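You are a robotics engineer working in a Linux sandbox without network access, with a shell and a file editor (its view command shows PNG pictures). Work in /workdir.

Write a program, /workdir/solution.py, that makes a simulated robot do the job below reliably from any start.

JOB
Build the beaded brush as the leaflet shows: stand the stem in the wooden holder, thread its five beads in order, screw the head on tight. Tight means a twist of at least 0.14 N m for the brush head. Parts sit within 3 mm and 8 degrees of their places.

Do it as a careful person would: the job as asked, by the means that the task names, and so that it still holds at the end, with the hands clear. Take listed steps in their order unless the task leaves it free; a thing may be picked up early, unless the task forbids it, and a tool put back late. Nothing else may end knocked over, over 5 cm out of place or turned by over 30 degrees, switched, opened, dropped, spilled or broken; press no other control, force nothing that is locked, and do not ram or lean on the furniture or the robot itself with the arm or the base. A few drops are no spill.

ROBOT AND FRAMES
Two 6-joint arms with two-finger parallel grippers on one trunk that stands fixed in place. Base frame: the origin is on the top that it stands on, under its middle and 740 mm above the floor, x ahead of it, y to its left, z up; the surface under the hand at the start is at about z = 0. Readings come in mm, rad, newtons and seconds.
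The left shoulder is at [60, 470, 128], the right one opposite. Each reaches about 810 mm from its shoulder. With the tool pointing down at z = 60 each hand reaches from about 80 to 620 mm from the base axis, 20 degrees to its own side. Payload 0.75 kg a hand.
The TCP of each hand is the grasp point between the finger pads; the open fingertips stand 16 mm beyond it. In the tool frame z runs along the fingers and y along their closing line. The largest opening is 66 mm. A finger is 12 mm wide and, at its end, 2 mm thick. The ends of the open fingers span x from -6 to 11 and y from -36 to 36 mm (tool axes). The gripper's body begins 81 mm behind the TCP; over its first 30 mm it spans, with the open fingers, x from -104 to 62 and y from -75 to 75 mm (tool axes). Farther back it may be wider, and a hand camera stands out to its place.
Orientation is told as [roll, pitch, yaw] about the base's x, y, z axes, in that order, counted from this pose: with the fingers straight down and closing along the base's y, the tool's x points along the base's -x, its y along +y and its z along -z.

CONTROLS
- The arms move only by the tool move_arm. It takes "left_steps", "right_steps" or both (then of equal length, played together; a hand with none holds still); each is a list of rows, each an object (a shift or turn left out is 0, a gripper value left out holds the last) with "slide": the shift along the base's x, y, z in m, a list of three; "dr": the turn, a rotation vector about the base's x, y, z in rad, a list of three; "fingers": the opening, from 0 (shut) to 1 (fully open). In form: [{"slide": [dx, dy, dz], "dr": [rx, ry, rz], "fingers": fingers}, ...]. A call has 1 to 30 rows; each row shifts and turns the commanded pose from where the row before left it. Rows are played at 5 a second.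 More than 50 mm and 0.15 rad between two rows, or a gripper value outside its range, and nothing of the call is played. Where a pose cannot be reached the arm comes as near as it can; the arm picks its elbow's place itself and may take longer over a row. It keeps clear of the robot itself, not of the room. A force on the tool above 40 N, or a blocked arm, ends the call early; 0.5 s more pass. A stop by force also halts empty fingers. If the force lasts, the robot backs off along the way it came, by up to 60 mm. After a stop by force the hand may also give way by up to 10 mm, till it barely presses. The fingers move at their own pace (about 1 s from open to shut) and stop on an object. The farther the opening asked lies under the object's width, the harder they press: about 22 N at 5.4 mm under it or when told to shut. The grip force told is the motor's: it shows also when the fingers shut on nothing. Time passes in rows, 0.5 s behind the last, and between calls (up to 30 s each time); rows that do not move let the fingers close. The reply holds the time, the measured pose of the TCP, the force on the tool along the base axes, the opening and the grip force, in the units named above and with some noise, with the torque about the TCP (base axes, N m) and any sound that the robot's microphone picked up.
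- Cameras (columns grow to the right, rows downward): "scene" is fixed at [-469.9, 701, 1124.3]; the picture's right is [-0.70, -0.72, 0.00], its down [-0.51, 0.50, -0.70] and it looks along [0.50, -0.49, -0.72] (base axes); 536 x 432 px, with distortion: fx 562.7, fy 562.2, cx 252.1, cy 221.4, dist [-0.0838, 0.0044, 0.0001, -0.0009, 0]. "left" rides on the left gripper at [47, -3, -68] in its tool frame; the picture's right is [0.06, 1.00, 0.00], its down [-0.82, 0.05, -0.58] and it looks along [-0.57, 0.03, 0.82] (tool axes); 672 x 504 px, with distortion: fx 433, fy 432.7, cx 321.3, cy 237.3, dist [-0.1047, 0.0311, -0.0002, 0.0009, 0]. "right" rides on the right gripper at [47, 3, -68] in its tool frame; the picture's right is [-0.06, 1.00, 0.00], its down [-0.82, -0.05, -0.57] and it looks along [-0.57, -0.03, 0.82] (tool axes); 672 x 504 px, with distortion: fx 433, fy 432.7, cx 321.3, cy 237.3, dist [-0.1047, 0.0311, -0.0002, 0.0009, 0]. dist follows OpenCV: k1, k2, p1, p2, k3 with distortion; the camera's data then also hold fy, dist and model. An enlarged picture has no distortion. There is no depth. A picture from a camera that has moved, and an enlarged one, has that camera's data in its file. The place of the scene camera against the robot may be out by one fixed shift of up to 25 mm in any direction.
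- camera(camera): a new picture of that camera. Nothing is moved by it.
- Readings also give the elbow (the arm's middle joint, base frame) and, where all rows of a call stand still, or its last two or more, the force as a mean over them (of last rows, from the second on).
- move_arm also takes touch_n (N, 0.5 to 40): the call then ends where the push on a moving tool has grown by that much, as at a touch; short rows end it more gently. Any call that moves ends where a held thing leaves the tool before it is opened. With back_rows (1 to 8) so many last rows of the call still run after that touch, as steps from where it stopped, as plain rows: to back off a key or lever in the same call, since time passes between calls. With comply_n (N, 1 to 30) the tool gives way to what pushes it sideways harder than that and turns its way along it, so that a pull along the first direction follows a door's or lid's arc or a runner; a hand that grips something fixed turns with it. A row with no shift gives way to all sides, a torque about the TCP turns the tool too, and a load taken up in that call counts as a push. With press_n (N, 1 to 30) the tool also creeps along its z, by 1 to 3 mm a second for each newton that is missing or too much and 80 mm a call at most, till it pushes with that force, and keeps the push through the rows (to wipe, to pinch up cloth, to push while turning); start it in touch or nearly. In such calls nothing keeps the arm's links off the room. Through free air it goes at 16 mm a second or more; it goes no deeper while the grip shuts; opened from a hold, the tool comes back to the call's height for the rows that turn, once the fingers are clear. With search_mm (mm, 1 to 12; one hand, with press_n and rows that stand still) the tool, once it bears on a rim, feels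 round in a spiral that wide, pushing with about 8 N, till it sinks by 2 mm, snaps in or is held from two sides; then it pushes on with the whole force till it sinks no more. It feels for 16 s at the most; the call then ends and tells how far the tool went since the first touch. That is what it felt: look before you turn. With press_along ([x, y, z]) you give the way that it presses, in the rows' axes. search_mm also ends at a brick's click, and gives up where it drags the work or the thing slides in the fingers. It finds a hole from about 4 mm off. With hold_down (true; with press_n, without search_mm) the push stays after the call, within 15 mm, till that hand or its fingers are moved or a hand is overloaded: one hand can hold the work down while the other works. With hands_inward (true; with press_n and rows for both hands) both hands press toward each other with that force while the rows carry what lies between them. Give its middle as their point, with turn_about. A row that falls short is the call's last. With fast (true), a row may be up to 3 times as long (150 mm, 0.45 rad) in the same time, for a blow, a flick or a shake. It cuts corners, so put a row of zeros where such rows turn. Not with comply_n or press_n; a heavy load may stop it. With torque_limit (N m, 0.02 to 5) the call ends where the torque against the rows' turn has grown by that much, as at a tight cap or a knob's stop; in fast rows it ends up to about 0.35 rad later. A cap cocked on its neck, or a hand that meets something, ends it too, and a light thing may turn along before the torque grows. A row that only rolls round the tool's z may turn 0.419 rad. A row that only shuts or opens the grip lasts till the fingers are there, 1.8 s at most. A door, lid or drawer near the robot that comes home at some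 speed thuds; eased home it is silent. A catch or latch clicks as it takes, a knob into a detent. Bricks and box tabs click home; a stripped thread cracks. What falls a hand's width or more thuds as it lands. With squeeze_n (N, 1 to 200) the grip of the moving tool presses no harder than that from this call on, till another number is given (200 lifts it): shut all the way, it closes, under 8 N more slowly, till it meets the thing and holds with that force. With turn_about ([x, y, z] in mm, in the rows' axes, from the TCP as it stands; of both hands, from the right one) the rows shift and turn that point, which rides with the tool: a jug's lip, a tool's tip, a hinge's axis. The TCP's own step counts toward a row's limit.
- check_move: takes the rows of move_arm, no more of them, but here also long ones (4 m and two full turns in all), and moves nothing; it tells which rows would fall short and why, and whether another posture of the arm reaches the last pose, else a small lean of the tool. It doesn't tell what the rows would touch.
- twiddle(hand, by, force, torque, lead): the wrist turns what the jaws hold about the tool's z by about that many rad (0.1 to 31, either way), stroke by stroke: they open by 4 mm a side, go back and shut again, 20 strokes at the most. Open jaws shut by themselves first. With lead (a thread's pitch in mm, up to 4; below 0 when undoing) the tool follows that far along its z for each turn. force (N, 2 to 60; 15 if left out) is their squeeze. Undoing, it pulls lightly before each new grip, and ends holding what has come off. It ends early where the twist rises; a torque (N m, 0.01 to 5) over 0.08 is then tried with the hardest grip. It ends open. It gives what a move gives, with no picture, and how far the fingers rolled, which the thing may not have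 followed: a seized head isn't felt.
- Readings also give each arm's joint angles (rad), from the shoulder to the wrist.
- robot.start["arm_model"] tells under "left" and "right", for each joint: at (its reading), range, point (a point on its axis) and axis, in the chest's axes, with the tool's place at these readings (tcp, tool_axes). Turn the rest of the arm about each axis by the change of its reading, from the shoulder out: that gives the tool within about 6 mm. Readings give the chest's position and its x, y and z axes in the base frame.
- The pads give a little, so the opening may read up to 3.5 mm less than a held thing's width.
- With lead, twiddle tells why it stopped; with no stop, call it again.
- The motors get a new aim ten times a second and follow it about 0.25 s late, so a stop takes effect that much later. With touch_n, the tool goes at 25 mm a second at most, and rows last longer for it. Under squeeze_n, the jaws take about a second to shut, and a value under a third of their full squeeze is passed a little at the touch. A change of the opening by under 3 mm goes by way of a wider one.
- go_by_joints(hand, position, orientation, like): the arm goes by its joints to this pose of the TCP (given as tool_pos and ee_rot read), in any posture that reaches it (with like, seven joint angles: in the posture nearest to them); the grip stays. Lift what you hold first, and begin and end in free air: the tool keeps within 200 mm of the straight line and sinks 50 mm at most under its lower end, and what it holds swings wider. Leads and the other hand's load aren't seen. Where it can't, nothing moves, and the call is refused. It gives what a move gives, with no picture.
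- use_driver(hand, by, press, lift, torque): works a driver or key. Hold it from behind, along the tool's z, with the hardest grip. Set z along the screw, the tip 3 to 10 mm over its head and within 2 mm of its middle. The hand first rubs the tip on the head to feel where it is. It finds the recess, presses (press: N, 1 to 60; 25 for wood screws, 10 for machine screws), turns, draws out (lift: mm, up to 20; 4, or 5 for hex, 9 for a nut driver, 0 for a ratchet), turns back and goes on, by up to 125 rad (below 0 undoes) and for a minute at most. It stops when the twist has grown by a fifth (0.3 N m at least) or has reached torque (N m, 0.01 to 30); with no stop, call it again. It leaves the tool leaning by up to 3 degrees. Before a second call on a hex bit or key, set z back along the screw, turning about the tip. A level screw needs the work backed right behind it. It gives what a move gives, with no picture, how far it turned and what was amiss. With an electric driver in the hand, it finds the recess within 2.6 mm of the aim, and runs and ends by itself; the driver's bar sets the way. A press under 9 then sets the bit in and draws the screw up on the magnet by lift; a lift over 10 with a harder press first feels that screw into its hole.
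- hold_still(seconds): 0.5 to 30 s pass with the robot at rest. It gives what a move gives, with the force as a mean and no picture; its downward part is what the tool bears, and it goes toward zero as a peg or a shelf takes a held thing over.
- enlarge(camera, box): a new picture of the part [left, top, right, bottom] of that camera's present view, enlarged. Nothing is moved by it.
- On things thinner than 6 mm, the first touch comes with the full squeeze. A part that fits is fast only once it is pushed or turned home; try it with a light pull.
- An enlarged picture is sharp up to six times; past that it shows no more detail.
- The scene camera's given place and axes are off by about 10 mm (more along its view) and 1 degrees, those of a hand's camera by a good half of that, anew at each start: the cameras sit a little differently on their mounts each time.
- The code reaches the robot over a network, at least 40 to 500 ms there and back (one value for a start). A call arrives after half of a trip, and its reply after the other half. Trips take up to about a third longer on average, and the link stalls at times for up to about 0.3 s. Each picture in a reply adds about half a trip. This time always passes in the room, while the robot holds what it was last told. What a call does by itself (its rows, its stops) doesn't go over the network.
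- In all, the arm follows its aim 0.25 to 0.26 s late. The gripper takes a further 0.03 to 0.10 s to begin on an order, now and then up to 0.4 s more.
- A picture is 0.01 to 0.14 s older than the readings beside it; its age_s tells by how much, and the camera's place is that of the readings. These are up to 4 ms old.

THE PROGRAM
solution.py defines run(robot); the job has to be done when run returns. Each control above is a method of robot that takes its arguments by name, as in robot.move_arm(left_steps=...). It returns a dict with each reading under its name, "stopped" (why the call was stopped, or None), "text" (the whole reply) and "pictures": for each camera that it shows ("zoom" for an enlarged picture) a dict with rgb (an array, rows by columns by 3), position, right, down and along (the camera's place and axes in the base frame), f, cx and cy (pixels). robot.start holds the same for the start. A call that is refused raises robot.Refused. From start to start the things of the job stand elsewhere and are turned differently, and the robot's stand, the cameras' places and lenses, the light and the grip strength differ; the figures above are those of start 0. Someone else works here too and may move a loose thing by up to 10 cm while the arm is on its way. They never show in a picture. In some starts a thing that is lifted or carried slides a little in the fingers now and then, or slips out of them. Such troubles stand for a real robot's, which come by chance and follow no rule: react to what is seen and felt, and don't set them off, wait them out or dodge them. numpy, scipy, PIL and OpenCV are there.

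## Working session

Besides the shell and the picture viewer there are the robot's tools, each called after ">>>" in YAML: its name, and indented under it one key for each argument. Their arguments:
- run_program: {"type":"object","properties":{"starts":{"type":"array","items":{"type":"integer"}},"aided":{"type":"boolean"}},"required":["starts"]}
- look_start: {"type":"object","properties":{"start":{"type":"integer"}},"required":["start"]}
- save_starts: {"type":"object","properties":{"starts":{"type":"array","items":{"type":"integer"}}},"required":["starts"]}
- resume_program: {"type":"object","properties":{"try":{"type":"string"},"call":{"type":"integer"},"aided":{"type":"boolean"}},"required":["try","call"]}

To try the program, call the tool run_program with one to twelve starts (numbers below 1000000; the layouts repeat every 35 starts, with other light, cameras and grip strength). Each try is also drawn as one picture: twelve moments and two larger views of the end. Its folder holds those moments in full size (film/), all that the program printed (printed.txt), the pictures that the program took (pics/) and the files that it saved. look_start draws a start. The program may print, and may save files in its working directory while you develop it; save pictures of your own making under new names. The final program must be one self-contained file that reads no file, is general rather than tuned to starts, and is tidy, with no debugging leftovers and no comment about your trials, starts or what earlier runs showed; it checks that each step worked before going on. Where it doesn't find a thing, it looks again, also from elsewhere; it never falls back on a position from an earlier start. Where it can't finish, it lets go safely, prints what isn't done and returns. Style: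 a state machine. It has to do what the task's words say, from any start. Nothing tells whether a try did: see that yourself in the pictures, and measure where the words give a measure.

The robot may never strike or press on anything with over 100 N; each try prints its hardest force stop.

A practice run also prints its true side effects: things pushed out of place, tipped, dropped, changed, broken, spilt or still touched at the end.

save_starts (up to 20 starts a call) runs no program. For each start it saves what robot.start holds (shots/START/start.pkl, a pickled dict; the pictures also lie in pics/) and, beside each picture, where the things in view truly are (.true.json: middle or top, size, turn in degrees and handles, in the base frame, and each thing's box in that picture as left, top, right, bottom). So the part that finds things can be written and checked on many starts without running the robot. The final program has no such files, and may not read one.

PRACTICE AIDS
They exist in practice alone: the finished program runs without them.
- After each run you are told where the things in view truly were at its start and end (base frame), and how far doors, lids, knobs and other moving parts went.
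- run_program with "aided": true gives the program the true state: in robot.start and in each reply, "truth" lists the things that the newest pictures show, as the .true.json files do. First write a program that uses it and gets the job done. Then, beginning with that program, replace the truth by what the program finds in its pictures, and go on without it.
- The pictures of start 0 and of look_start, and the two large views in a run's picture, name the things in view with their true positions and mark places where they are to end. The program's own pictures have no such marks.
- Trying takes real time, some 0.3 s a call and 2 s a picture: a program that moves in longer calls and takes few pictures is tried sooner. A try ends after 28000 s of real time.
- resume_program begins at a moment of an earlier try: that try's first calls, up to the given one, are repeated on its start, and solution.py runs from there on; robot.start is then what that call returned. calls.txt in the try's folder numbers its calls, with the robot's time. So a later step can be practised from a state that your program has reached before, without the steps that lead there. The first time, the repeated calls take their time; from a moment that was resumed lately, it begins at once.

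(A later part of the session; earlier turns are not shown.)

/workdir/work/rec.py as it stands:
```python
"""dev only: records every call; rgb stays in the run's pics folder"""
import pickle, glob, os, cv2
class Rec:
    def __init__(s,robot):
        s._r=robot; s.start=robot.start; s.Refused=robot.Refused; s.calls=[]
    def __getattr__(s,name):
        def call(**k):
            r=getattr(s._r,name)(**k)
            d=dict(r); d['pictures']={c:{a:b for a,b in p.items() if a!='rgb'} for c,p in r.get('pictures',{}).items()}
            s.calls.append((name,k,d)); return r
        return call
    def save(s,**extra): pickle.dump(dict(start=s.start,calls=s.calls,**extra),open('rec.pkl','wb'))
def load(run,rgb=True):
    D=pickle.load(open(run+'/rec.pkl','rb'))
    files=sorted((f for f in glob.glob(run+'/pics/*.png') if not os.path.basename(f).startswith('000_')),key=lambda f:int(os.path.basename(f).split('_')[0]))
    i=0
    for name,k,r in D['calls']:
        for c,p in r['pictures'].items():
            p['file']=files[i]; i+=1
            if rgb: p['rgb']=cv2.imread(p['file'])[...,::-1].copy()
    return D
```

```bash
cd /workdir && ls && wc -l src/* && ls work | head -80 && cat work/build.py work/dev.py
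```

```text
pics
runs
shots
solution.py
src
start0
work
   28 src/a_head.py
  115 src/b_kin.py
  228 src/c_shape.py
  193 src/d_view.py
  180 src/e_fit.py
  282 src/f_world.py
  263 src/g_plan.py
  140 src/h_arm.py
  430 src/i_job.py
 1859 total
S.py
__pycache__
_sol.py
an1.py
an2.py
build.py
cache
cal0.py
col.py
cols.pkl
dev.py
ed.py
fing.py
fit.py
ft.pkl
hyst.py
kin.py
lib.py
moves.py
pnp.py
prof
rec.py
s0.png
s1.png
scr.py
sfm.py
sheet.py
t1.py
t10.py
t11.py
t12.py
t13.py
t14.py
t15.py
t16.py
t17.py
t18.py
t19.py
t2.py
t20.py
t21.py
t22.py
t23.py
t24.py
t25.py
t26.py
t27.py
t28.py
t29.py
t3.py
t4.py
t5.py
t6.py
t7.py
t8.py
t9.py
x1.py
x2.py
x3.py
x4.py
xlib.py
import glob,sys
def source(upto='z'):
    return '\n\n'.join(open(f).read().strip('\n')+'\n' for f in sorted(glob.glob('/workdir/src/[a-y]_*.py')) if f.split('/')[-1][0]<=upto)
if __name__=='__main__':
    s=source()
    if len(sys.argv)>1: s+='\n\n'+open(sys.argv[1]).read()
    open('/workdir/solution.py','w').write(s)
# ---- dev wrapper ----
import sys,time as _time,traceback,pickle as _pk; sys.path.insert(0,'/workdir/work')
from rec import Rec
np.set_printoptions(suppress=True,precision=1,linewidth=200)
_TN={'head':'brush head','stem':'brush stem'}
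_LOG=[]; _print=print; _CASES=[]; _JOB=[None]; _DEPTH=[0]
def _log(*a): _LOG.append(' '.join(str(x) for x in a))
def print(*a): _log('PRINT',*a); _print(*a)
def _truth(robot,name,full=False):
    for n,k,r in robot.calls[::-1]:
        if r['pictures']:
            for t in r.get('truth',[]):
                if t['name']==_TN.get(name,name): return t if full else '%s tilt %s yaw %s'%(t['centre'],t.get('tilt'),t.get('yaw'))
            return None if full else '-'
_vinit=View.__init__
def _vi(self,*a):
    _vinit(self,*a); self.call=len(_JOB[0].robot.calls)-1 if _JOB[0] else None
View.__init__=_vi
def _pack(x):
    if isinstance(x,View): return ('#view',x.rig.hand,x.call,x.opening,_pack(x.tool))
    if isinstance(x,Pose): return ('#pose',x.R.copy(),x.p.copy())
    if isinstance(x,Solid): return ('#solid',x.corners)
    if isinstance(x,World): return ('#world',{k:_pack(v) for k,v in x.poses.items()})
    if isinstance(x,Shape): return ('#shape',[k for k,v in SHAPES.items() if v is x][0])
    if isinstance(x,Arm): return ('#arm',x.hand,x.q.copy())
    if isinstance(x,Grip): return None
    if isinstance(x,(list,tuple)): return [_pack(y) for y in x]
    return copy.deepcopy(x)
def _spy(fname,fmt,cls=None):
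    f=getattr(cls,fname) if cls else globals()[fname]
    def g(*a,**k):
        if _DEPTH[0]: return f(*a,**k)
        args=_pack(a); _DEPTH[0]+=1
        try: r=f(*a,**k)
        finally: _DEPTH[0]-=1
        j=_JOB[0]
        _CASES.append(dict(f=fname,args=args,out=_pack(r) if fname!='grips' else None,call=len(j.robot.calls),part=j.part,world=_pack(j.world),rigs={x.hand:(x.rig.errors.copy(),x.rig.fingertips.copy(),x.rig.gains.copy()) for x in j.arms}))
        _log('   ',fname,'#%d'%(len(_CASES)-1),fmt(r,*a)); return r
    if cls: setattr(cls,fname,g)
    else: globals()[fname]=g
_tilt=lambda p:np.degrees(np.arccos(np.clip(p.axis[2],-1,1)))
_pp=lambda r:'%s tilt %.0f yaw %.0f'%(r.p,_tilt(r),np.degrees(np.arctan2(r.R[1,0],r.R[0,0])))
_ed=lambda n,v,p,b:' edges %.2f'%best_by_edges(v,SHAPES[n],p,cube(0,1),.5,blockers=b)[1]
_spy('sharpen',lambda r,n,v,p,b,*a:'%s '%n+('d%s tilt %.0f'%(r.p-p.p,_tilt(r))+_ed(n,v,r,b) if r else 'NONE'))
_spy('find_load',lambda r,n,v,h:'d%s turn %s share %.2f'%(r[0].p-h.p,np.degrees(turn_vector(r[0].R@h.R.T)),r[1]))
_spy('find_tip',lambda r,v,p,*s:'d%s'%(r-p) if r is not None else 'NONE')
_spy('recognise',lambda r,w,n,v:'%s '%n+(_pp(r)+_ed(n,v,r,w.blockers([n])) if r else 'NONE'),World)
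_spy('take_stock',lambda r,w,v,f:'missing %s'%[n for n in (*w.LOOSE,*BOARDS,'leaflet','holder') if n not in w.poses],World)
_spy('grips',lambda r,w,a,n:'%d direct %d'%(len(r),sum(d for g,d in r))+(' %s slant %.2f open %.0f'%(r[0][0].arm.hand,np.arctan2(-r[0][0].hold.axis[0],-r[0][0].hold.axis[2]),r[0][0].opening) if r else ''))
def _state(name):
    f=getattr(Job,name)
    def g(self):
        _log('%s [%s %s] call %d t %.0f'%(name.upper(),self.part,self.arm.hand,len(self.robot.calls),_time.process_time()))
        part=self.part
        try: return f(self)
        finally:
            if name in('inspect','approach','insert','release','stroke','tighten','set_down','reach_head'): _log('    truth',_truth(self.robot,part),'open %.1f twist %.2f'%(self.arm.opening,self.arm.twist))
    setattr(Job,name,g)
for _n in 'begin calibrate survey search find_holder inspect plan approach grasp carry align insert release set_down reach_head stroke tighten recover finish'.split(): _state(_n)
_lower=Arm.lower
def _l(self,goal,entry,*aa):
    tr=[]; line=self.line
    def spy(*a,**k):
        r=line(*a,**k); d=self.tool.p-goal.p; tr.append('%.0f:%.1f/%.0f'%(self.tool.p[2]-entry,norm(d[:2]),self.force[2])); return r
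    self.line=spy
    try: r=_lower(self,goal,entry,*aa)
    finally: del self.line
    _log('    lower',r,' '.join(tr)); return r
Arm.lower=_l
_send=Arm.send
def _s(self,rows,**o):
    r=_send(self,rows,**o); rep=self.robot.calls[-1][2]
    if rep['stopped']: _log('    STOP',rep['stopped'][:110])
    if rep.get('sound') or 'thud' in rep['text'] or 'crack' in rep['text']: _log('    SOUND',[l for l in rep['text'].split('\n') if 'sound' in l or 'thud' in l or 'crack' in l])
    return r
Arm.send=_s
def run(robot):
    robot=Rec(robot)
    try:
        _JOB[0]=Job(robot); _JOB[0].run()
    except Exception: _log(traceback.format_exc()); _print(traceback.format_exc()[-600:])
    finally: robot.save(cases=_CASES); open('log.txt','w').write('\n'.join(_LOG)+'\n')
```

```bash
cd /workdir && cat src/a_head.py src/b_kin.py src/c_shape.py
```

```text
"""Build the beaded brush."""

import copy
from collections import Counter
from functools import cache, cached_property

import cv2
import numpy as np
from numpy.linalg import norm
from scipy.optimize import least_squares
from scipy.sparse.csgraph import shortest_path
from scipy.spatial import ConvexHull
from scipy.spatial.transform import Rotation

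# The parts in the leaflet's order.
ORDER = ("stem", "teal bead", "white bead", "pink bead", "gold bead", "purple bead", "head")
HEAD_DEPTH = 5.5        # mm that the head slides onto the rod before its thread takes
SCREW_GRIP = 17.5       # mm above the head's middle at which the TCP turns it
TIGHT = 0.14            # N m

UP = np.array([0.0, 0.0, 1.0])
HANDS = ("right", "left")
SIDE = {"right": 1, "left": -1}
SHOULDER = {"right": np.array([60.0, -470.0, 128.0]), "left": np.array([60.0, 470.0, 128.0])}
UPPER_ARM = np.array([59.55, 0.0, 300.0])
FOREARM = 300.0
WRIST_TO_TCP = 199.7
FINGERS_DOWN = np.diag([-1.0, 1.0, -1.0])
# --------------------------------------------------------------------------
# Geometry and kinematics
# --------------------------------------------------------------------------

def unit(v):
    v = np.asarray(v, float)
    return v / np.maximum(norm(v, axis=-1, keepdims=True), 1e-12)


def turn(vector):
    """Rotation matrix of a rotation vector."""
    return cv2.Rodrigues(np.asarray(vector, float))[0]


def turn_vector(matrix):
    return Rotation.from_matrix(matrix).as_rotvec()


def turn_onto(a, b):
    """The smallest rotation that takes the direction a to b."""
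    axis = np.cross(a, b)
    if norm(axis) < 1e-9:
        return np.eye(3) if np.dot(a, b) > 0 else turn(np.pi * unit(np.cross(a, [0.6, 0.8, 0.1])))
    return turn(unit(axis) * np.arctan2(norm(axis), np.dot(a, b)))


def angle_between(a, b):
    return np.arctan2(norm(np.cross(a, b)), np.dot(a, b))


def wrap(angle, period=2 * np.pi):
    return (angle + period / 2) % period - period / 2


def about(axis, angle):
    """Rotation about the x (0), y (1) or z (2) axis; angle may be an array."""
    angle = np.asarray(angle, float)
    i, j = (axis + 1) % 3, (axis + 2) % 3
    R = np.zeros(angle.shape + (3, 3))
    R[..., axis, axis] = 1
    R[..., i, i] = R[..., j, j] = np.cos(angle)
    R[..., j, i] = np.sin(angle)
    R[..., i, j] = -np.sin(angle)
    return R


def hand_axes(yaw, pitch=0.0):
    """Tool axes: the camera looks towards yaw; pitch swings the fingers that way."""
    return about(2, yaw) @ about(1, -pitch) @ FINGERS_DOWN


class Pose:
    """A frame: axes R (as columns) and origin p."""

    def __init__(self, R, p):
        self.R, self.p = np.array(R, float), np.array(p, float)

    def __matmul__(self, other):
        return Pose(self.R @ other.R, self.place(other.p))

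    def place(self, points):
        return np.asarray(points, float) @ self.R.T + self.p

    def local(self, points):
        return (np.asarray(points, float) - self.p) @ self.R

    def inverse(self):
        return Pose(self.R.T, -self.p @ self.R)

    def moved(self, shift):
        return Pose(self.R, self.p + shift)

    @property
    def axis(self):
        return self.R[:, 2]


def forward(hand, q):
    """Tool axes, TCP, wrist and elbow for joint angles q[..., 6]."""
    s, q = SIDE[hand], np.asarray(q, float)
    R = about(2, s * q[..., 0]) @ about(1, q[..., 1])
    elbow = SHOULDER[hand] + R @ UPPER_ARM
    R = R @ about(1, q[..., 2])
    wrist = elbow + FOREARM * R[..., 2]
    R = R @ about(2, s * q[..., 3]) @ about(1, q[..., 4]) @ about(2, s * q[..., 5])
    return R, wrist + WRIST_TO_TCP * R[..., 2], wrist, elbow


def inverse(hand, pose):
    """Joint angles (elbow up) for a tool pose; None where it is too far."""
    s = SIDE[hand]
    w = pose.p - WRIST_TO_TCP * pose.axis - SHOULDER[hand]
    upper, offset = norm(UPPER_ARM), np.arctan2(UPPER_ARM[0], UPPER_ARM[2])
    cosine = (w @ w - upper ** 2 - FOREARM ** 2) / (2 * upper * FOREARM)
    if abs(cosine) > 1:
        return None
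    bend, waist = np.arccos(cosine), np.arctan2(w[1], w[0])
    lean = (np.arctan2(np.hypot(w[0], w[1]), w[2])
            - np.arctan2(FOREARM * np.sin(bend), upper + FOREARM * cosine))
    M = (about(2, waist) @ about(1, lean + bend)).T @ pose.R
    return np.array([s * waist, lean - offset, bend + offset, s * np.arctan2(M[1, 2], M[0, 2]),
                     np.arccos(np.clip(M[2, 2], -1, 1)), s * np.arctan2(M[2, 1], -M[2, 0])])


def jacobian(hand, q):
    """Shift of the TCP (rows 0-2) and turn of the tool (rows 3-5) per joint."""
    R, p = forward(hand, np.vstack([q, q + 1e-5 * np.eye(6)]))[:2]
    return np.vstack([(p[1:] - p[0]).T, turn_vector(R[1:] @ R[0].T).T]) / 1e-5


def closest_point(origins, directions):
    """The point nearest to a bundle of rays, and its largest distance from them."""
    across = np.eye(3) - directions[:, :, None] * directions[:, None, :]
    point = np.linalg.solve(across.sum(0) + 1e-9 * np.eye(3), np.einsum("nij,nj->i", across, origins))
    return point, norm(np.einsum("nij,nj->ni", across, point - origins), axis=1).max()
# --------------------------------------------------------------------------
# Shapes (mm)
# --------------------------------------------------------------------------

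class Solid:
    """The convex hull of some corners."""

    def __init__(self, corners):
        self.corners = np.array(corners, float).reshape(-1, 3)
        self.middle = (self.corners.min(0) + self.corners.max(0)) / 2
        self.size = norm(self.corners - self.middle, axis=1).max()

    @cached_property
    def planes(self):
        return np.unique(ConvexHull(self.corners).equations.round(4), axis=0)

    def at(self, pose):
        solid = Solid(pose.place(self.corners))
        normals = self.planes[:, :3] @ pose.R.T
        solid.planes = np.column_stack([normals, self.planes[:, 3] - normals @ pose.p])
        return solid

    def distance(self, points):
        """Distance of points[n, 3] from the surface, rather too small near edges; below 0 inside."""
        return (self.planes[:, :3] @ points.T + self.planes[:, 3:]).max(0)

    def hides(self, eye, points, margin=0.0):
        """Whether the solid, grown by margin, lies between the eye and each of points[n, 3]."""
        sights, way = points - eye, self.middle - eye
        hidden = sights @ way > 0 if way @ way > self.size ** 2 else np.ones(len(points), bool)
        hidden &= (sights @ way) ** 2 >= (way @ way - (self.size + margin) ** 2) * np.einsum("ij,ij->i", sights, sights)
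        if hidden.any():
            outside = self.planes[:, :3] @ eye + self.planes[:, 3] - margin
            nearing = -self.planes[:, :3] @ sights[hidden].T / np.where(outside == 0, 1e-9, outside)[:, None]
            entry = nearing[outside > 0].min(0, initial=np.inf)
            hidden[hidden] = entry > nearing[outside <= 0].max(0, initial=1.0)
        return hidden


def rings(profile, sides):
    """Corners [ring, side] round the z axis for rows of (radius, height)."""
    angle = (np.arange(sides) + 0.5) * 2 * np.pi / sides
    return np.array([np.column_stack([r * np.cos(angle), r * np.sin(angle), np.full(sides, z)])
                     for r, z in profile])


def box(xs, ys, zs):
    return Solid([[x, y, z] for x in xs for y in ys for z in zs])


def column(radius, low, high):
    return Solid(rings([(radius / np.cos(np.pi / 12), low), (radius / np.cos(np.pi / 12), high)], 12))


class Shape:
    """A body round its z axis, from rows of (radius, height, colour from there upwards).

    Its outline is always an edge in a picture; so are the rings named in creases, the long edges
    of a prism, the mouths of a bore and the edges of a fitting. It looks alike after a turn by period.
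    """

    def __init__(self, profile, sides=48, creases=(), bore=0.0, fitting=None, period=0.0):
        outline = np.array([row[:2] for row in profile], float)
        grid = rings(outline, sides)
        self.corners, self.bore, self.fitting, self.period = grid.reshape(-1, 3), bore, fitting, period
        self.radius, self.low, self.high = outline[:, 0].max(), outline[0, 1], outline[-1, 1]
        self.solid = Solid(rings(outline * [1.02, 1], min(sides, 12)))
        along, up = np.roll(grid, -1, 1) - grid, grid[1:] - grid[:-1]
        faces = unit(np.cross(along[:-1], up))
        caps = np.broadcast_to(UP, (1, sides, 3))
        below, above = np.concatenate([-caps, faces]), np.concatenate([faces, caps])
        lines = [(grid[i, j], along[i, j], below[i, j], above[i, j]) for i in creases for j in range(sides)]
        if sides <= 12:
            lines += [(grid[i, j], up[i, j], faces[i, j - 1], faces[i, j])
                      for i in range(len(up)) for j in range(sides)]
        if bore:
            lines += [(start, end - start, side * UP, side * UP) for side in (1, -1)
                      for start, end in loop(rings([(bore, side * (self.high - 0.4))], 16)[0])]
        self.lines = np.array(lines).reshape(-1, 4, 3).transpose(1, 0, 2)
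        self.skin = self.make_skin(profile)

    @staticmethod
    def make_skin(profile):
        """Evenly spread points on the surface, with their normals, per colour."""
        rows = [(0, profile[0][1], profile[0][2]), *profile, (0, profile[-1][1], None)]
        skin, step = {}, max(row[0] for row in profile) / 3.5
        for (r0, z0, colour), (r1, z1, _) in zip(rows, rows[1:]):
            count = int(np.hypot(r1 - r0, z1 - z0) / step + 0.7)
            for share in (np.arange(count) + 0.5) / max(count, 1):
                radius = 0.93 * (r0 + share * (r1 - r0))
                if radius > 3.5:
                    ring = rings([(radius, z0 + share * (z1 - z0))], int(6.3 * radius / step))[0]
                    normals = unit(unit(ring * [1, 1, 0]) * (z1 - z0) + UP * (r0 - r1))
                    skin.setdefault(colour, []).append(np.stack([ring, normals], 1))
        return {colour: np.concatenate(points) for colour, points in skin.items()}

    def edges(self, eye, count):
        """Points and tangents of the edges that show from an eye (in the shape's frame)."""
        found = [outline_of(self.corners, eye, count)]
        step = norm(np.diff(found[0][0], axis=0), axis=1).mean()
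        start, run, left, right = self.lines
        sight = unit(eye - start)
        shown = np.minimum((left * sight).sum(1), (right * sight).sum(1)) > 0.15
        if shown.any():
            found.append(spread_over(start[shown], run[shown], step))
        if self.fitting:
            points, tangents = self.fitting.edges(eye, count)
            shown = ~self.solid.hides(eye, points, -0.5)
            found.append((points[shown], tangents[shown]))
        return tuple(np.vstack(each) for each in zip(*found))

    def lowest(self, pose):
        return pose.place(self.corners)[:, 2].min()


def spread_over(starts, runs, step):
    """Points about step apart on some straight lines, with the lines' directions."""
    lengths = norm(runs, axis=1)
    ends = np.cumsum(lengths)
    marks = np.arange(step / 2, lengths.sum(), step)
    i = np.searchsorted(ends, marks).clip(max=len(ends) - 1)
    return starts[i] + runs[i] * (1 - (ends[i] - marks) / lengths[i])[:, None], unit(runs[i])


def outline_of(corners, eye, count):
    """Points and tangents of the outline of a convex body, seen from an eye."""
    local = (corners - eye) @ turn_onto(UP, unit(corners.mean(0) - eye))
    flat = 1000 * local[:, :2] / local[:, 2:].clip(1.0)
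    hull = cv2.convexHull(flat.astype(np.float32), returnPoints=False).ravel()
    runs = corners[np.roll(hull, -1)] - corners[hull]
    return spread_over(corners[hull], runs, norm(runs, axis=1).sum() / count)


def bead(colour, half, **facets):
    """A bead from the upper half of its profile."""
    rows = [(r, -z, colour) for r, z in half[::-1] if z] + [(r, z, colour) for r, z in half]
    return Shape(rows, bore=2.65, **facets)


def disc(radius, height):
    return [(radius - 2.2 + 2.2 * np.cos(a), height / 2 - 2.2 + 2.2 * np.sin(a)) for a in np.linspace(0, np.pi / 2, 5)]


class Wire:
    """Straight edges, given by their ends."""

    def __init__(self, ends):
        self.ends = np.array(ends, float)

    def edges(self, eye, count):
        runs = self.ends[:, 1] - self.ends[:, 0]
        return spread_over(self.ends[:, 0], runs, norm(runs, axis=1).sum() / count)


def loop(corners):
    return np.stack([corners, np.roll(corners, -1, 0)], 1)


def rectangle(xs, ys, z):
    return box(xs, ys, [z]).corners[[0, 1, 3, 2]]


# The stem's frame lies in the middle of its hexagonal foot; the tip's at the rod's end.
STEM_TIP = 106.0
ROD = Shape([(2, 18, "steel"), (2, STEM_TIP, "steel")], 16)
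TIP = Shape([(2, -20, "steel"), (2, -6.2, "steel"), (2, -1, "steel"), (1, 0, "steel")], 24, creases=(1,))

# The holder's socket, and the brass plate by which it is screwed down.
SOCKET_DEPTH = 14.0
SOCKET_AND_PLATE = Wire(np.vstack([loop(rings([(12.45, 12)], 6)[0]), loop(rectangle((-53, 53), (-12, 12), -10))]))

BALL = [(10.5, 0), (10.42, 1.9), (10.17, 3.4), (9.76, 4.7), (9.2, 5.9), (8.48, 6.9), (7.61, 7.8), (6.61, 8.57),
        (5.8, 9)]
SHAPES = {
    "teal bead": bead("teal", BALL),
    "white bead": bead("pale", disc(11, 13)),
    "pink bead": bead("pink", [(11.5, 4.8), (7.15, 10)], sides=12, creases=(1, 2), period=np.pi / 6),
    "gold bead": bead("gold", disc(11, 12)),
    "purple bead": bead("purple", BALL),
    "orange bead": bead("orange", BALL),
    "black bead": bead("dark", disc(11, 13)),
    "stem": Shape([(10.4, -18, "brown"), (10.4, 15, "brown"), (7.6, 18, "brown")], 6, creases=(1, 2),
                  fitting=ROD, period=np.pi / 3),
    "head": Shape([(10, -34.5, "brown"), (13, -23.5, "brown"), (13, -6.5, "dark"), (13.5, 17.5, "pale"),
                   (12.8, 25, "pale"), (9.3, 30.5, "pale"), (4, 33, "pale")], creases=(2, 3)),
    "holder": Shape([(34, -12, "brown"), (34, 9, "brown"), (33.1, 11.1, "brown"), (31, 12, "brown")],
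                    fitting=SOCKET_AND_PLATE, period=np.pi),
    "trunk": Shape([(50, -20, "dark"), (50, 20, "dark")]),
}

# The leaflet's frame lies under its middle, with x towards its back.
PANEL = np.array([(-95, -210, 0), (-95, 210, 0), (29, 210, 265), (29, -210, 265)])

# Half the length, half the width and the height of the two boards.
BOARDS = {"flat board": (100, 50, 10), "stem board": (65, 35, 18)}
HOLE_FLOOR = 6.0

# What each thing fills, in its own frame.
BODIES = {name: [shape.solid] for name, shape in SHAPES.items()}
BODIES.update({name: [box((-x, x), (-y, y), (0, z))] for name, (x, y, z) in BOARDS.items()})
BODIES["leaflet"] = [Solid([*PANEL, (97, -210, 0), (97, 210, 0)])]
BODIES["stem"] += [column(4, 18, STEM_TIP)]
BODIES["holder"] += [box((-53, 53), (-12, 12), (-12, -10)), box((-48, 48), (-5, 5), (-12, -6))]
BODIES["trunk"] += [column(37, 20, 85), Solid(rings([(26, 20), (32, 500)], 8) - [[[0, 0, 0]], [[100, 0, 0]]])]
BODIES["flat board"] += [column(3, 10, 17).at(Pose(np.eye(3), [x, 25 if x % 50 else -25, 0]))
                         for x in range(-75, 76, 25)]
BODIES["arm"] = [column(100, 0, 25), column(65, 0, 170)]

# The gripper, in the tool's frame. A part is held at PAD.
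PAD = np.array([4.0, 0.0, 10.0])
FINGERTIPS = np.array([4.95, 0.0, 16.0])
EYE, CLEAR_SIGHT = np.array([47.0, 0.0, -68.0]), unit([-0.28, 0.0, 0.96])
FINGER = Solid([(-0.4, 0, 16), (10.3, 0, 16), (9.6, 1.9, 16), (-0.4, 1.9, 16),
                (-21.1, 5.5, -45), (22, 5.5, -45), (22.2, 27.3, -45), (-21, 27.3, -45)])
KNUCKLE = box((-30, 30), (5, 28), (-81, -45))
HOUSING = [box((-24, 24), (-75, 75), (-112, -81)), box((-35, 30), (-35, 35), (-230, -112)),
           box((-112, -35), (-30, 30), (-150, -100)), box((24, 66), (-12, 12), (-95, -66))]


def finger_places(opening):
    return [Pose(np.diag([1, side, 1]), [0, side * opening / 2, 0]) for side in (1, -1)]


def finger_edges(opening):
    """The edges by which the ends of the fingers show in their camera."""
    ends = np.array([[(-0.4, 0, 16), (10.3, 0, 16)], [(-0.4, 0, 16), (-7.2, 1.8, -4)],
                     [(9.6, 1.9, 16), (12.7, 8.2, 1)]])
    return Wire(np.vstack([place.place(ends) for place in finger_places(opening)]))
```

```bash
cd /workdir && cat src/g_plan.py
```

```text
# --------------------------------------------------------------------------
# Planning
# --------------------------------------------------------------------------

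JOINT_RANGES = np.array([(-2.9, 2.9), (-1.7, 1.15), (0.5, 3.0), (-2.4, 2.4), (0.22, 2.12), (-2.95, 2.95)])
FLIP = Pose(about(0, np.pi), np.zeros(3))


def balls_in(solid, size=27.0):
    """Balls (x, y, z, radius) that cover a box."""
    low, high = solid.corners.min(0), solid.corners.max(0)
    counts = np.ceil((high - low) / size).astype(int)
    cell = (high - low) / counts
    return [(*(low + (np.array(index) + 0.5) * cell), norm(cell) / 2) for index in np.ndindex(*counts)]


def hand_balls(opening):
    """Balls that cover the gripper; those of the fingers shrink to points at their ends."""
    finger = balls_in(KNUCKLE)
    for back in (0, 4, 9, 15, 22, 30, 40, 50, 61):
        section = FINGER.corners[:4] + back / 61 * (FINGER.corners[4:] - FINGER.corners[:4])
        finger += [(*point, 0.07 * back) for point in (*section, *loop(section).mean(1))]
    finger = np.array(finger) + [0, opening / 2, 0, 0]
    return np.vstack([finger, finger * [1, -1, 1, 1], *map(balls_in, HOUSING)])


def load_balls(name, hold):
    """Balls that cover a held part."""
    shape = SHAPES[name]
    balls = [(z, shape.radius + 2) for z in np.linspace(shape.low + 6, shape.high - 6, 5)]
    balls += [(z, 5) for z in np.arange(22, STEM_TIP, 7) if name == "stem"]
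    return np.array([(*hold.place([0, 0, z]), radius) for z, radius in balls])


class Room:
    """The free space that an arm has among some solids, with its fingers at an opening and with a load."""

    MARGIN = 12.0

    def __init__(self, arm, solids, opening, load=np.zeros((0, 4))):
        self.arm, self.solids = arm, solids
        self.balls = np.vstack([hand_balls(opening), load])

    def gaps(self, q):
        """For joint angles q[n, 6]: the gaps to the table and to each solid, up to 30 mm."""
        errors = self.arm.rig.errors
        R, p, wrist, elbow = forward(self.arm.hand, np.array(q) + errors[:6])
        forearm = elbow[:, None] + np.linspace(0, 1, 9)[:, None] * (wrist - elbow)[:, None]
        points = np.concatenate([self.balls[:, :3] @ R.transpose(0, 2, 1) + p[:, None], forearm], 1) + errors[6:9]
        radii = np.r_[self.balls[:, 3], np.full(9, 48.0)]
        gaps = np.full((len(points), 1 + len(self.solids)), 30.0)
        gaps[:, 0] = (points[..., 2] - radii).min(1).clip(max=30)
        low, high = (points - radii[:, None]).min(1) - 30, (points + radii[:, None]).max(1) + 30
        for i, solid in enumerate(self.solids, 1):
            near = np.all((low < solid.corners.max(0)) & (high > solid.corners.min(0)), 1)
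            if near.any():
                distances = np.maximum(solid.distance(points[near].reshape(-1, 3)).reshape(near.sum(), -1),
                                       norm(points[near] - solid.middle, axis=2) - solid.size)
                gaps[near, i] = (distances - radii).min(1).clip(max=30)
        return gaps

    def joints(self, pose):
        """The joint angles for a pose, or None if they are out of range."""
        q = self.arm.rig.joints(pose)
        return q if q is not None and np.all((q > JOINT_RANGES[:, 0]) & (q < JOINT_RANGES[:, 1])) else None

    def cost(self, poses, least=0.8):
        """How awkward it is to go through some poses; infinite if that can't be done."""
        q = [self.joints(pose) for pose in poses]
        if any(each is None for each in q) or abs(np.diff(q, axis=0)).max(initial=0) > 1.2:
            return np.inf
        q, gaps = np.array(q), self.gaps(q).min(0)
        if gaps.min() < least:
            return np.inf
        strain = (0.4 * q[:, 3] ** 2 + 0.05 * q[:, 5] ** 2 + 3 * ramp(q[:, 2], 1.1, 0.5) ** 2
                  + 3 * ramp(q[:, 4], 0.6, 0.22) ** 2 + 2 * ramp(q[:, 2], 2.6, 3.0) ** 2)
        return strain.max() + 8 * np.exp(-gaps[1:] / 4).sum()

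    def route(self, goal):
        """Joint angles that lead from where the arm is to a pose without touching anything, or None."""
        ends = [self.arm.q, self.joints(goal)]
        if ends[1] is None:
            return None
        places, tight = forward(self.arm.hand, ends)[1], self.gaps(ends).min(1)
        nodes = ends + [q for end in ends for q in self.lifts(end) if q is not None]
        nodes += [q for end in (0, 1) for q in self.lifts(np.r_[ends[end][:3], ends[1 - end][3:]]) if q is not None]
        p = forward(self.arm.hand, nodes)[1]
        lengths = 40 + norm(p[:, None] - p, axis=2) + 60 * norm(np.array(nodes)[:, None] - nodes, axis=2)

        @cache
        def free(a, b):
            q = np.linspace(nodes[a], nodes[b], int(lengths[a, b] / 10) + 2)
            away = norm(forward(self.arm.hand, q)[1][:, None] - places, axis=2)
            return np.all(self.gaps(q).min(1) >= (tight - 0.5 + 0.1 * away).min(1).clip(max=self.MARGIN))

        while True:
            before = shortest_path(np.where(np.isinf(lengths), 0, lengths), indices=0, return_predecessors=True)[1]
            if before[1] < 0:
                return None
            path = [1]
            while path[0]:
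                path.insert(0, before[path[0]])
            blocked = next((step for step in zip(path, path[1:]) if not free(*step)), None)
            if not blocked:
                return [nodes[i] for i in path[1:]]
            lengths[blocked] = np.inf

    def lifts(self, q):
        """Postures above one: straight up, back along the fingers and towards the shoulder."""
        tool = self.arm.rig.tool(q)
        inward = unit((SHOULDER[self.arm.hand] - tool.p) * [1, 1, 0])
        shifts = [40 * UP, -50 * tool.axis, 100 * UP, 70 * UP + 80 * inward, 160 * UP + 40 * inward,
                  (250 - tool.p[2]) * UP + 120 * inward]
        return [self.joints(tool.moved(shift)) for shift in shifts]


def outlooks(world, arm, name):
    """Three tool poses from which the camera sees a thing well, from different sides; and their cost."""
    point, room = world.poses[name].p, Room(arm, world.solids(), 66)
    blockers, mount, options = world.blockers([name]), arm.rig.mount(), []
    skin = world.poses[name].place(SHAPES[name].solid.corners)
    for yaw in np.arange(0, 2 * np.pi, np.pi / 12):
        for pitch, distance, extra in ((0.15, 0, 0), (0.4, 0, 0.5), (-0.15, 10, 1), (0.15, 50, 1.5), (0.5, 70, 2)):
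            R = hand_axes(yaw, pitch)
            tool = Pose(R, point - R @ mount.axis * (50 + 1.5 * SHAPES[name].high + distance))
            cost = room.cost([tool], least=8) + extra
            if cost < np.inf:
                hidden = np.any([solid.hides((tool @ mount).p, skin) for solid in blockers], 0)
                options.append((cost + 8 * hidden.mean(), yaw, tool))
    chosen = []
    for _ in range(3 if options else 0):
        chosen.append(min(options, key=lambda option: option[0] + sum(
            6 * ramp(abs(wrap(option[1] - other[1])), 0.8, 0.0) for other in chosen)))
    chosen.sort(key=lambda option: wrap(option[1] - chosen[0][1]) if chosen else 0)
    return [tool for _, _, tool in chosen], sum(cost for cost, _, _ in chosen) if chosen else np.inf


class Seat:
    """Where a part belongs: its lower end goes in at mouth, and down from there by depth."""

    def __init__(self, name, holder):
        self.name, self.holder = name, holder
        foot = SHAPES["holder"].high - SOCKET_DEPTH - SHAPES["stem"].low
        if name == "stem":
            self.mouth, self.depth = holder.p + SHAPES["holder"].high * UP, SOCKET_DEPTH
            self.spins = np.arctan2(holder.R[1, 0], holder.R[0, 0]) + np.arange(6) * np.pi / 3
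        else:
            below = sum(SHAPES[other].high - SHAPES[other].low for other in ORDER[1:ORDER.index(name)])
            self.mouth = holder.p + (foot + STEM_TIP) * UP
            self.depth = HEAD_DEPTH if name == "head" else STEM_TIP - SHAPES["stem"].high - below
            self.spins = np.arange(24) * np.pi / 12

    def part(self, spin, height):
        """The part's pose with its lower end at some height over the mouth."""
        return Pose(about(2, spin), self.mouth + (height - SHAPES[self.name].low) * UP)

    def takes(self, pose):
        """Whether a part with this pose sits on the seat."""
        off = pose.p - self.part(0, -self.depth).p
        return norm(off[:2]) < 9 and abs(off[2]) < 5 and abs(pose.axis[2]) > 0.95

    def tool(self, hold, spin, height):
        return self.part(spin, height) @ hold.inverse()

    def outlooks(self, hold, spin):
        """Two tool poses from which the camera sees the mouth past the fingers and the held part."""
        tool = self.tool(hold, spin, 18)
        way, sight = self.mouth - tool.place(EYE), tool.R @ CLEAR_SIGHT
        distance = np.clip(way[2] / min(sight[2], -0.05), 115, 190)
        return [tool.moved(way - distance * sight + side * 26 * tool.R[:, 1]) for side in (1, -1)]

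    def best_spin(self, arm, solids, hold, opening):
        """The least cost of fitting the part as it is held, and the turn about the upright for that."""
        room, costs = Room(arm, solids, opening), []
        for spin in self.spins:
            seated = self.tool(hold, spin, -self.depth)
            costs.append(room.cost([*self.outlooks(hold, spin), self.tool(hold, spin, 12),
                                    self.tool(hold, spin, -self.depth / 2), seated, *backed_off(seated)], least=2))
        return min(costs), self.spins[np.argmin(costs)]


def backed_off(tool):
    """The poses on the way back from a grip, along the fingers."""
    return [tool.moved(-distance * tool.axis) for distance in (10, 25, 55)]


class Grip:
    """A way to take a part: the arm, the tool's pose, the fingers' opening and the part's pose in the hand."""

    def __init__(self, arm, tool, opening, part):
        self.arm, self.tool, self.opening = arm, tool, opening
        self.hold = tool.inverse() @ part


def grip_poses(name, pose):
    """Tool poses that grip a part where it lies, each with the fingers' slant to its axis and a cost."""
    shape = SHAPES[name]
    point = {"stem": 9.0, "head": 5.0}.get(name, 0.0)
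    slants = (0.5, 0.7, 0.9) if name == "stem" else (0.4, 0.6, 0.25, 0.8, 0.0)
    slants += (1.0, -0.2, 1.2, -0.4, 1.4, -0.6, 1.6, -0.85, 1.85, -1.1, 2.1)
    spins = np.arange(24) * np.pi / 12
    if shape.period:
        spins = np.arange(0, 2 * np.pi - 0.01, np.pi / 6 if pose.axis[2] < 0.5 else shape.period) + np.pi / 6
    for part in (pose, pose @ FLIP) if "bead" in name else (pose,):
        for rank, slant in enumerate(slants):
            for spin in spins:
                R = part.R @ hand_axes(spin, slant)
                tool = Pose(R, part.place([0, 0, point]) - R @ PAD)
                if tool.axis[2] < -0.55 and abs(R[2, 1]) < 0.45:
                    yield part, tool, slant, 0.5 * rank + 6 * abs(R[2, 1])


def grips(world, arms, name):
    """The ways to take a part, best first, each with whether it can then be fitted straight away."""
    pose, shape = world.poses[name], SHAPES[name]
    seat, others, options = Seat(name, world.poses["holder"]), world.solids([name]), []
    for arm in arms:
        fitting = {}
        rooms = {2 * shape.radius + spare: Room(arm, others, 2 * shape.radius + spare) for spare in (18, 8)}
        for part, tool, slant, cost in grip_poses(name, pose):
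            for narrow, (opening, room) in enumerate(rooms.items()):
                tips = np.vstack([(tool @ side).place(FINGER.corners[:4]) for side in finger_places(opening)])
                rise = max(shape.lowest(pose) + 1.3 - tips[:, 2].min(), 0)
                grip = Grip(arm, tool.moved(rise * UP), opening, part)
                total = cost + narrow + room.cost([grip.tool, *backed_off(grip.tool), grip.tool.moved(35 * UP)])
                if rise < 4.5 and total < np.inf:
                    if slant not in fitting:
                        fitting[slant] = seat.best_spin(arm, others, grip.hold, opening)[0]
                    options.append((total + min(fitting[slant], 30), grip, fitting[slant] < np.inf))
    return [option[1:] for option in sorted(options, key=lambda option: option[0])]


def free_spot(world, grip, name, rested):
    """A tool pose that sets a held part down on a free spot near the holder, resting as it did; or None."""
    others, room = world.solids([name]), Room(grip.arm, world.solids([name]), grip.opening)
    spots = [250, 0, 5] + grid((180, 20), (320, 20), (0, 1))
    clear = np.min([solid.distance(spots) for solid in others], 0)
    merit = clear.clip(max=75 + 50 * (name == "stem")) - 0.1 * norm(spots - world.poses["holder"].p, axis=1)
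    for spot in spots[np.argsort(-merit)[:60]]:
        place = np.r_[spot[:2], rested.p[2] - SHAPES[name].lowest(rested)]
        tools = [Pose(about(2, yaw) @ rested.R, place) @ grip.hold.inverse() for yaw in np.arange(12) * np.pi / 6]
        costs = [room.cost([tool.moved(UP), tool.moved(35 * UP), *backed_off(tool)], least=0.5) for tool in tools]
        if min(costs) < 6:
            return tools[np.argmin(costs)]
    return None


class Turning:
    """How an upright hand gets round the head at a place, and how far it can roll there."""

    def __init__(self, world, arm, place):
        self.arm, self.place = arm, place
        self.inward = unit((SHOULDER[arm.hand] - place) * [1, 1, 0])
        self.middle = np.arctan2(-self.inward[1], -self.inward[0])
        room, self.span = Room(arm, world.solids(["head"]), 50), []
        for side in (1, -1):
            turns = np.arange(15) * 0.2
            free = np.cumprod([room.cost([self.tool(side * angle)], least=6) < np.inf for angle in turns])
            self.span.append(side * (turns * free).max())

    def tool(self, angle=0.0, back=0.0, aside=0.0):
        """The tool's pose, turned anticlockwise from its middle, and drawn back towards the shoulder."""
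        return Pose(hand_axes(self.middle + angle), self.place + back * self.inward + aside * np.cross(UP, self.inward))
```

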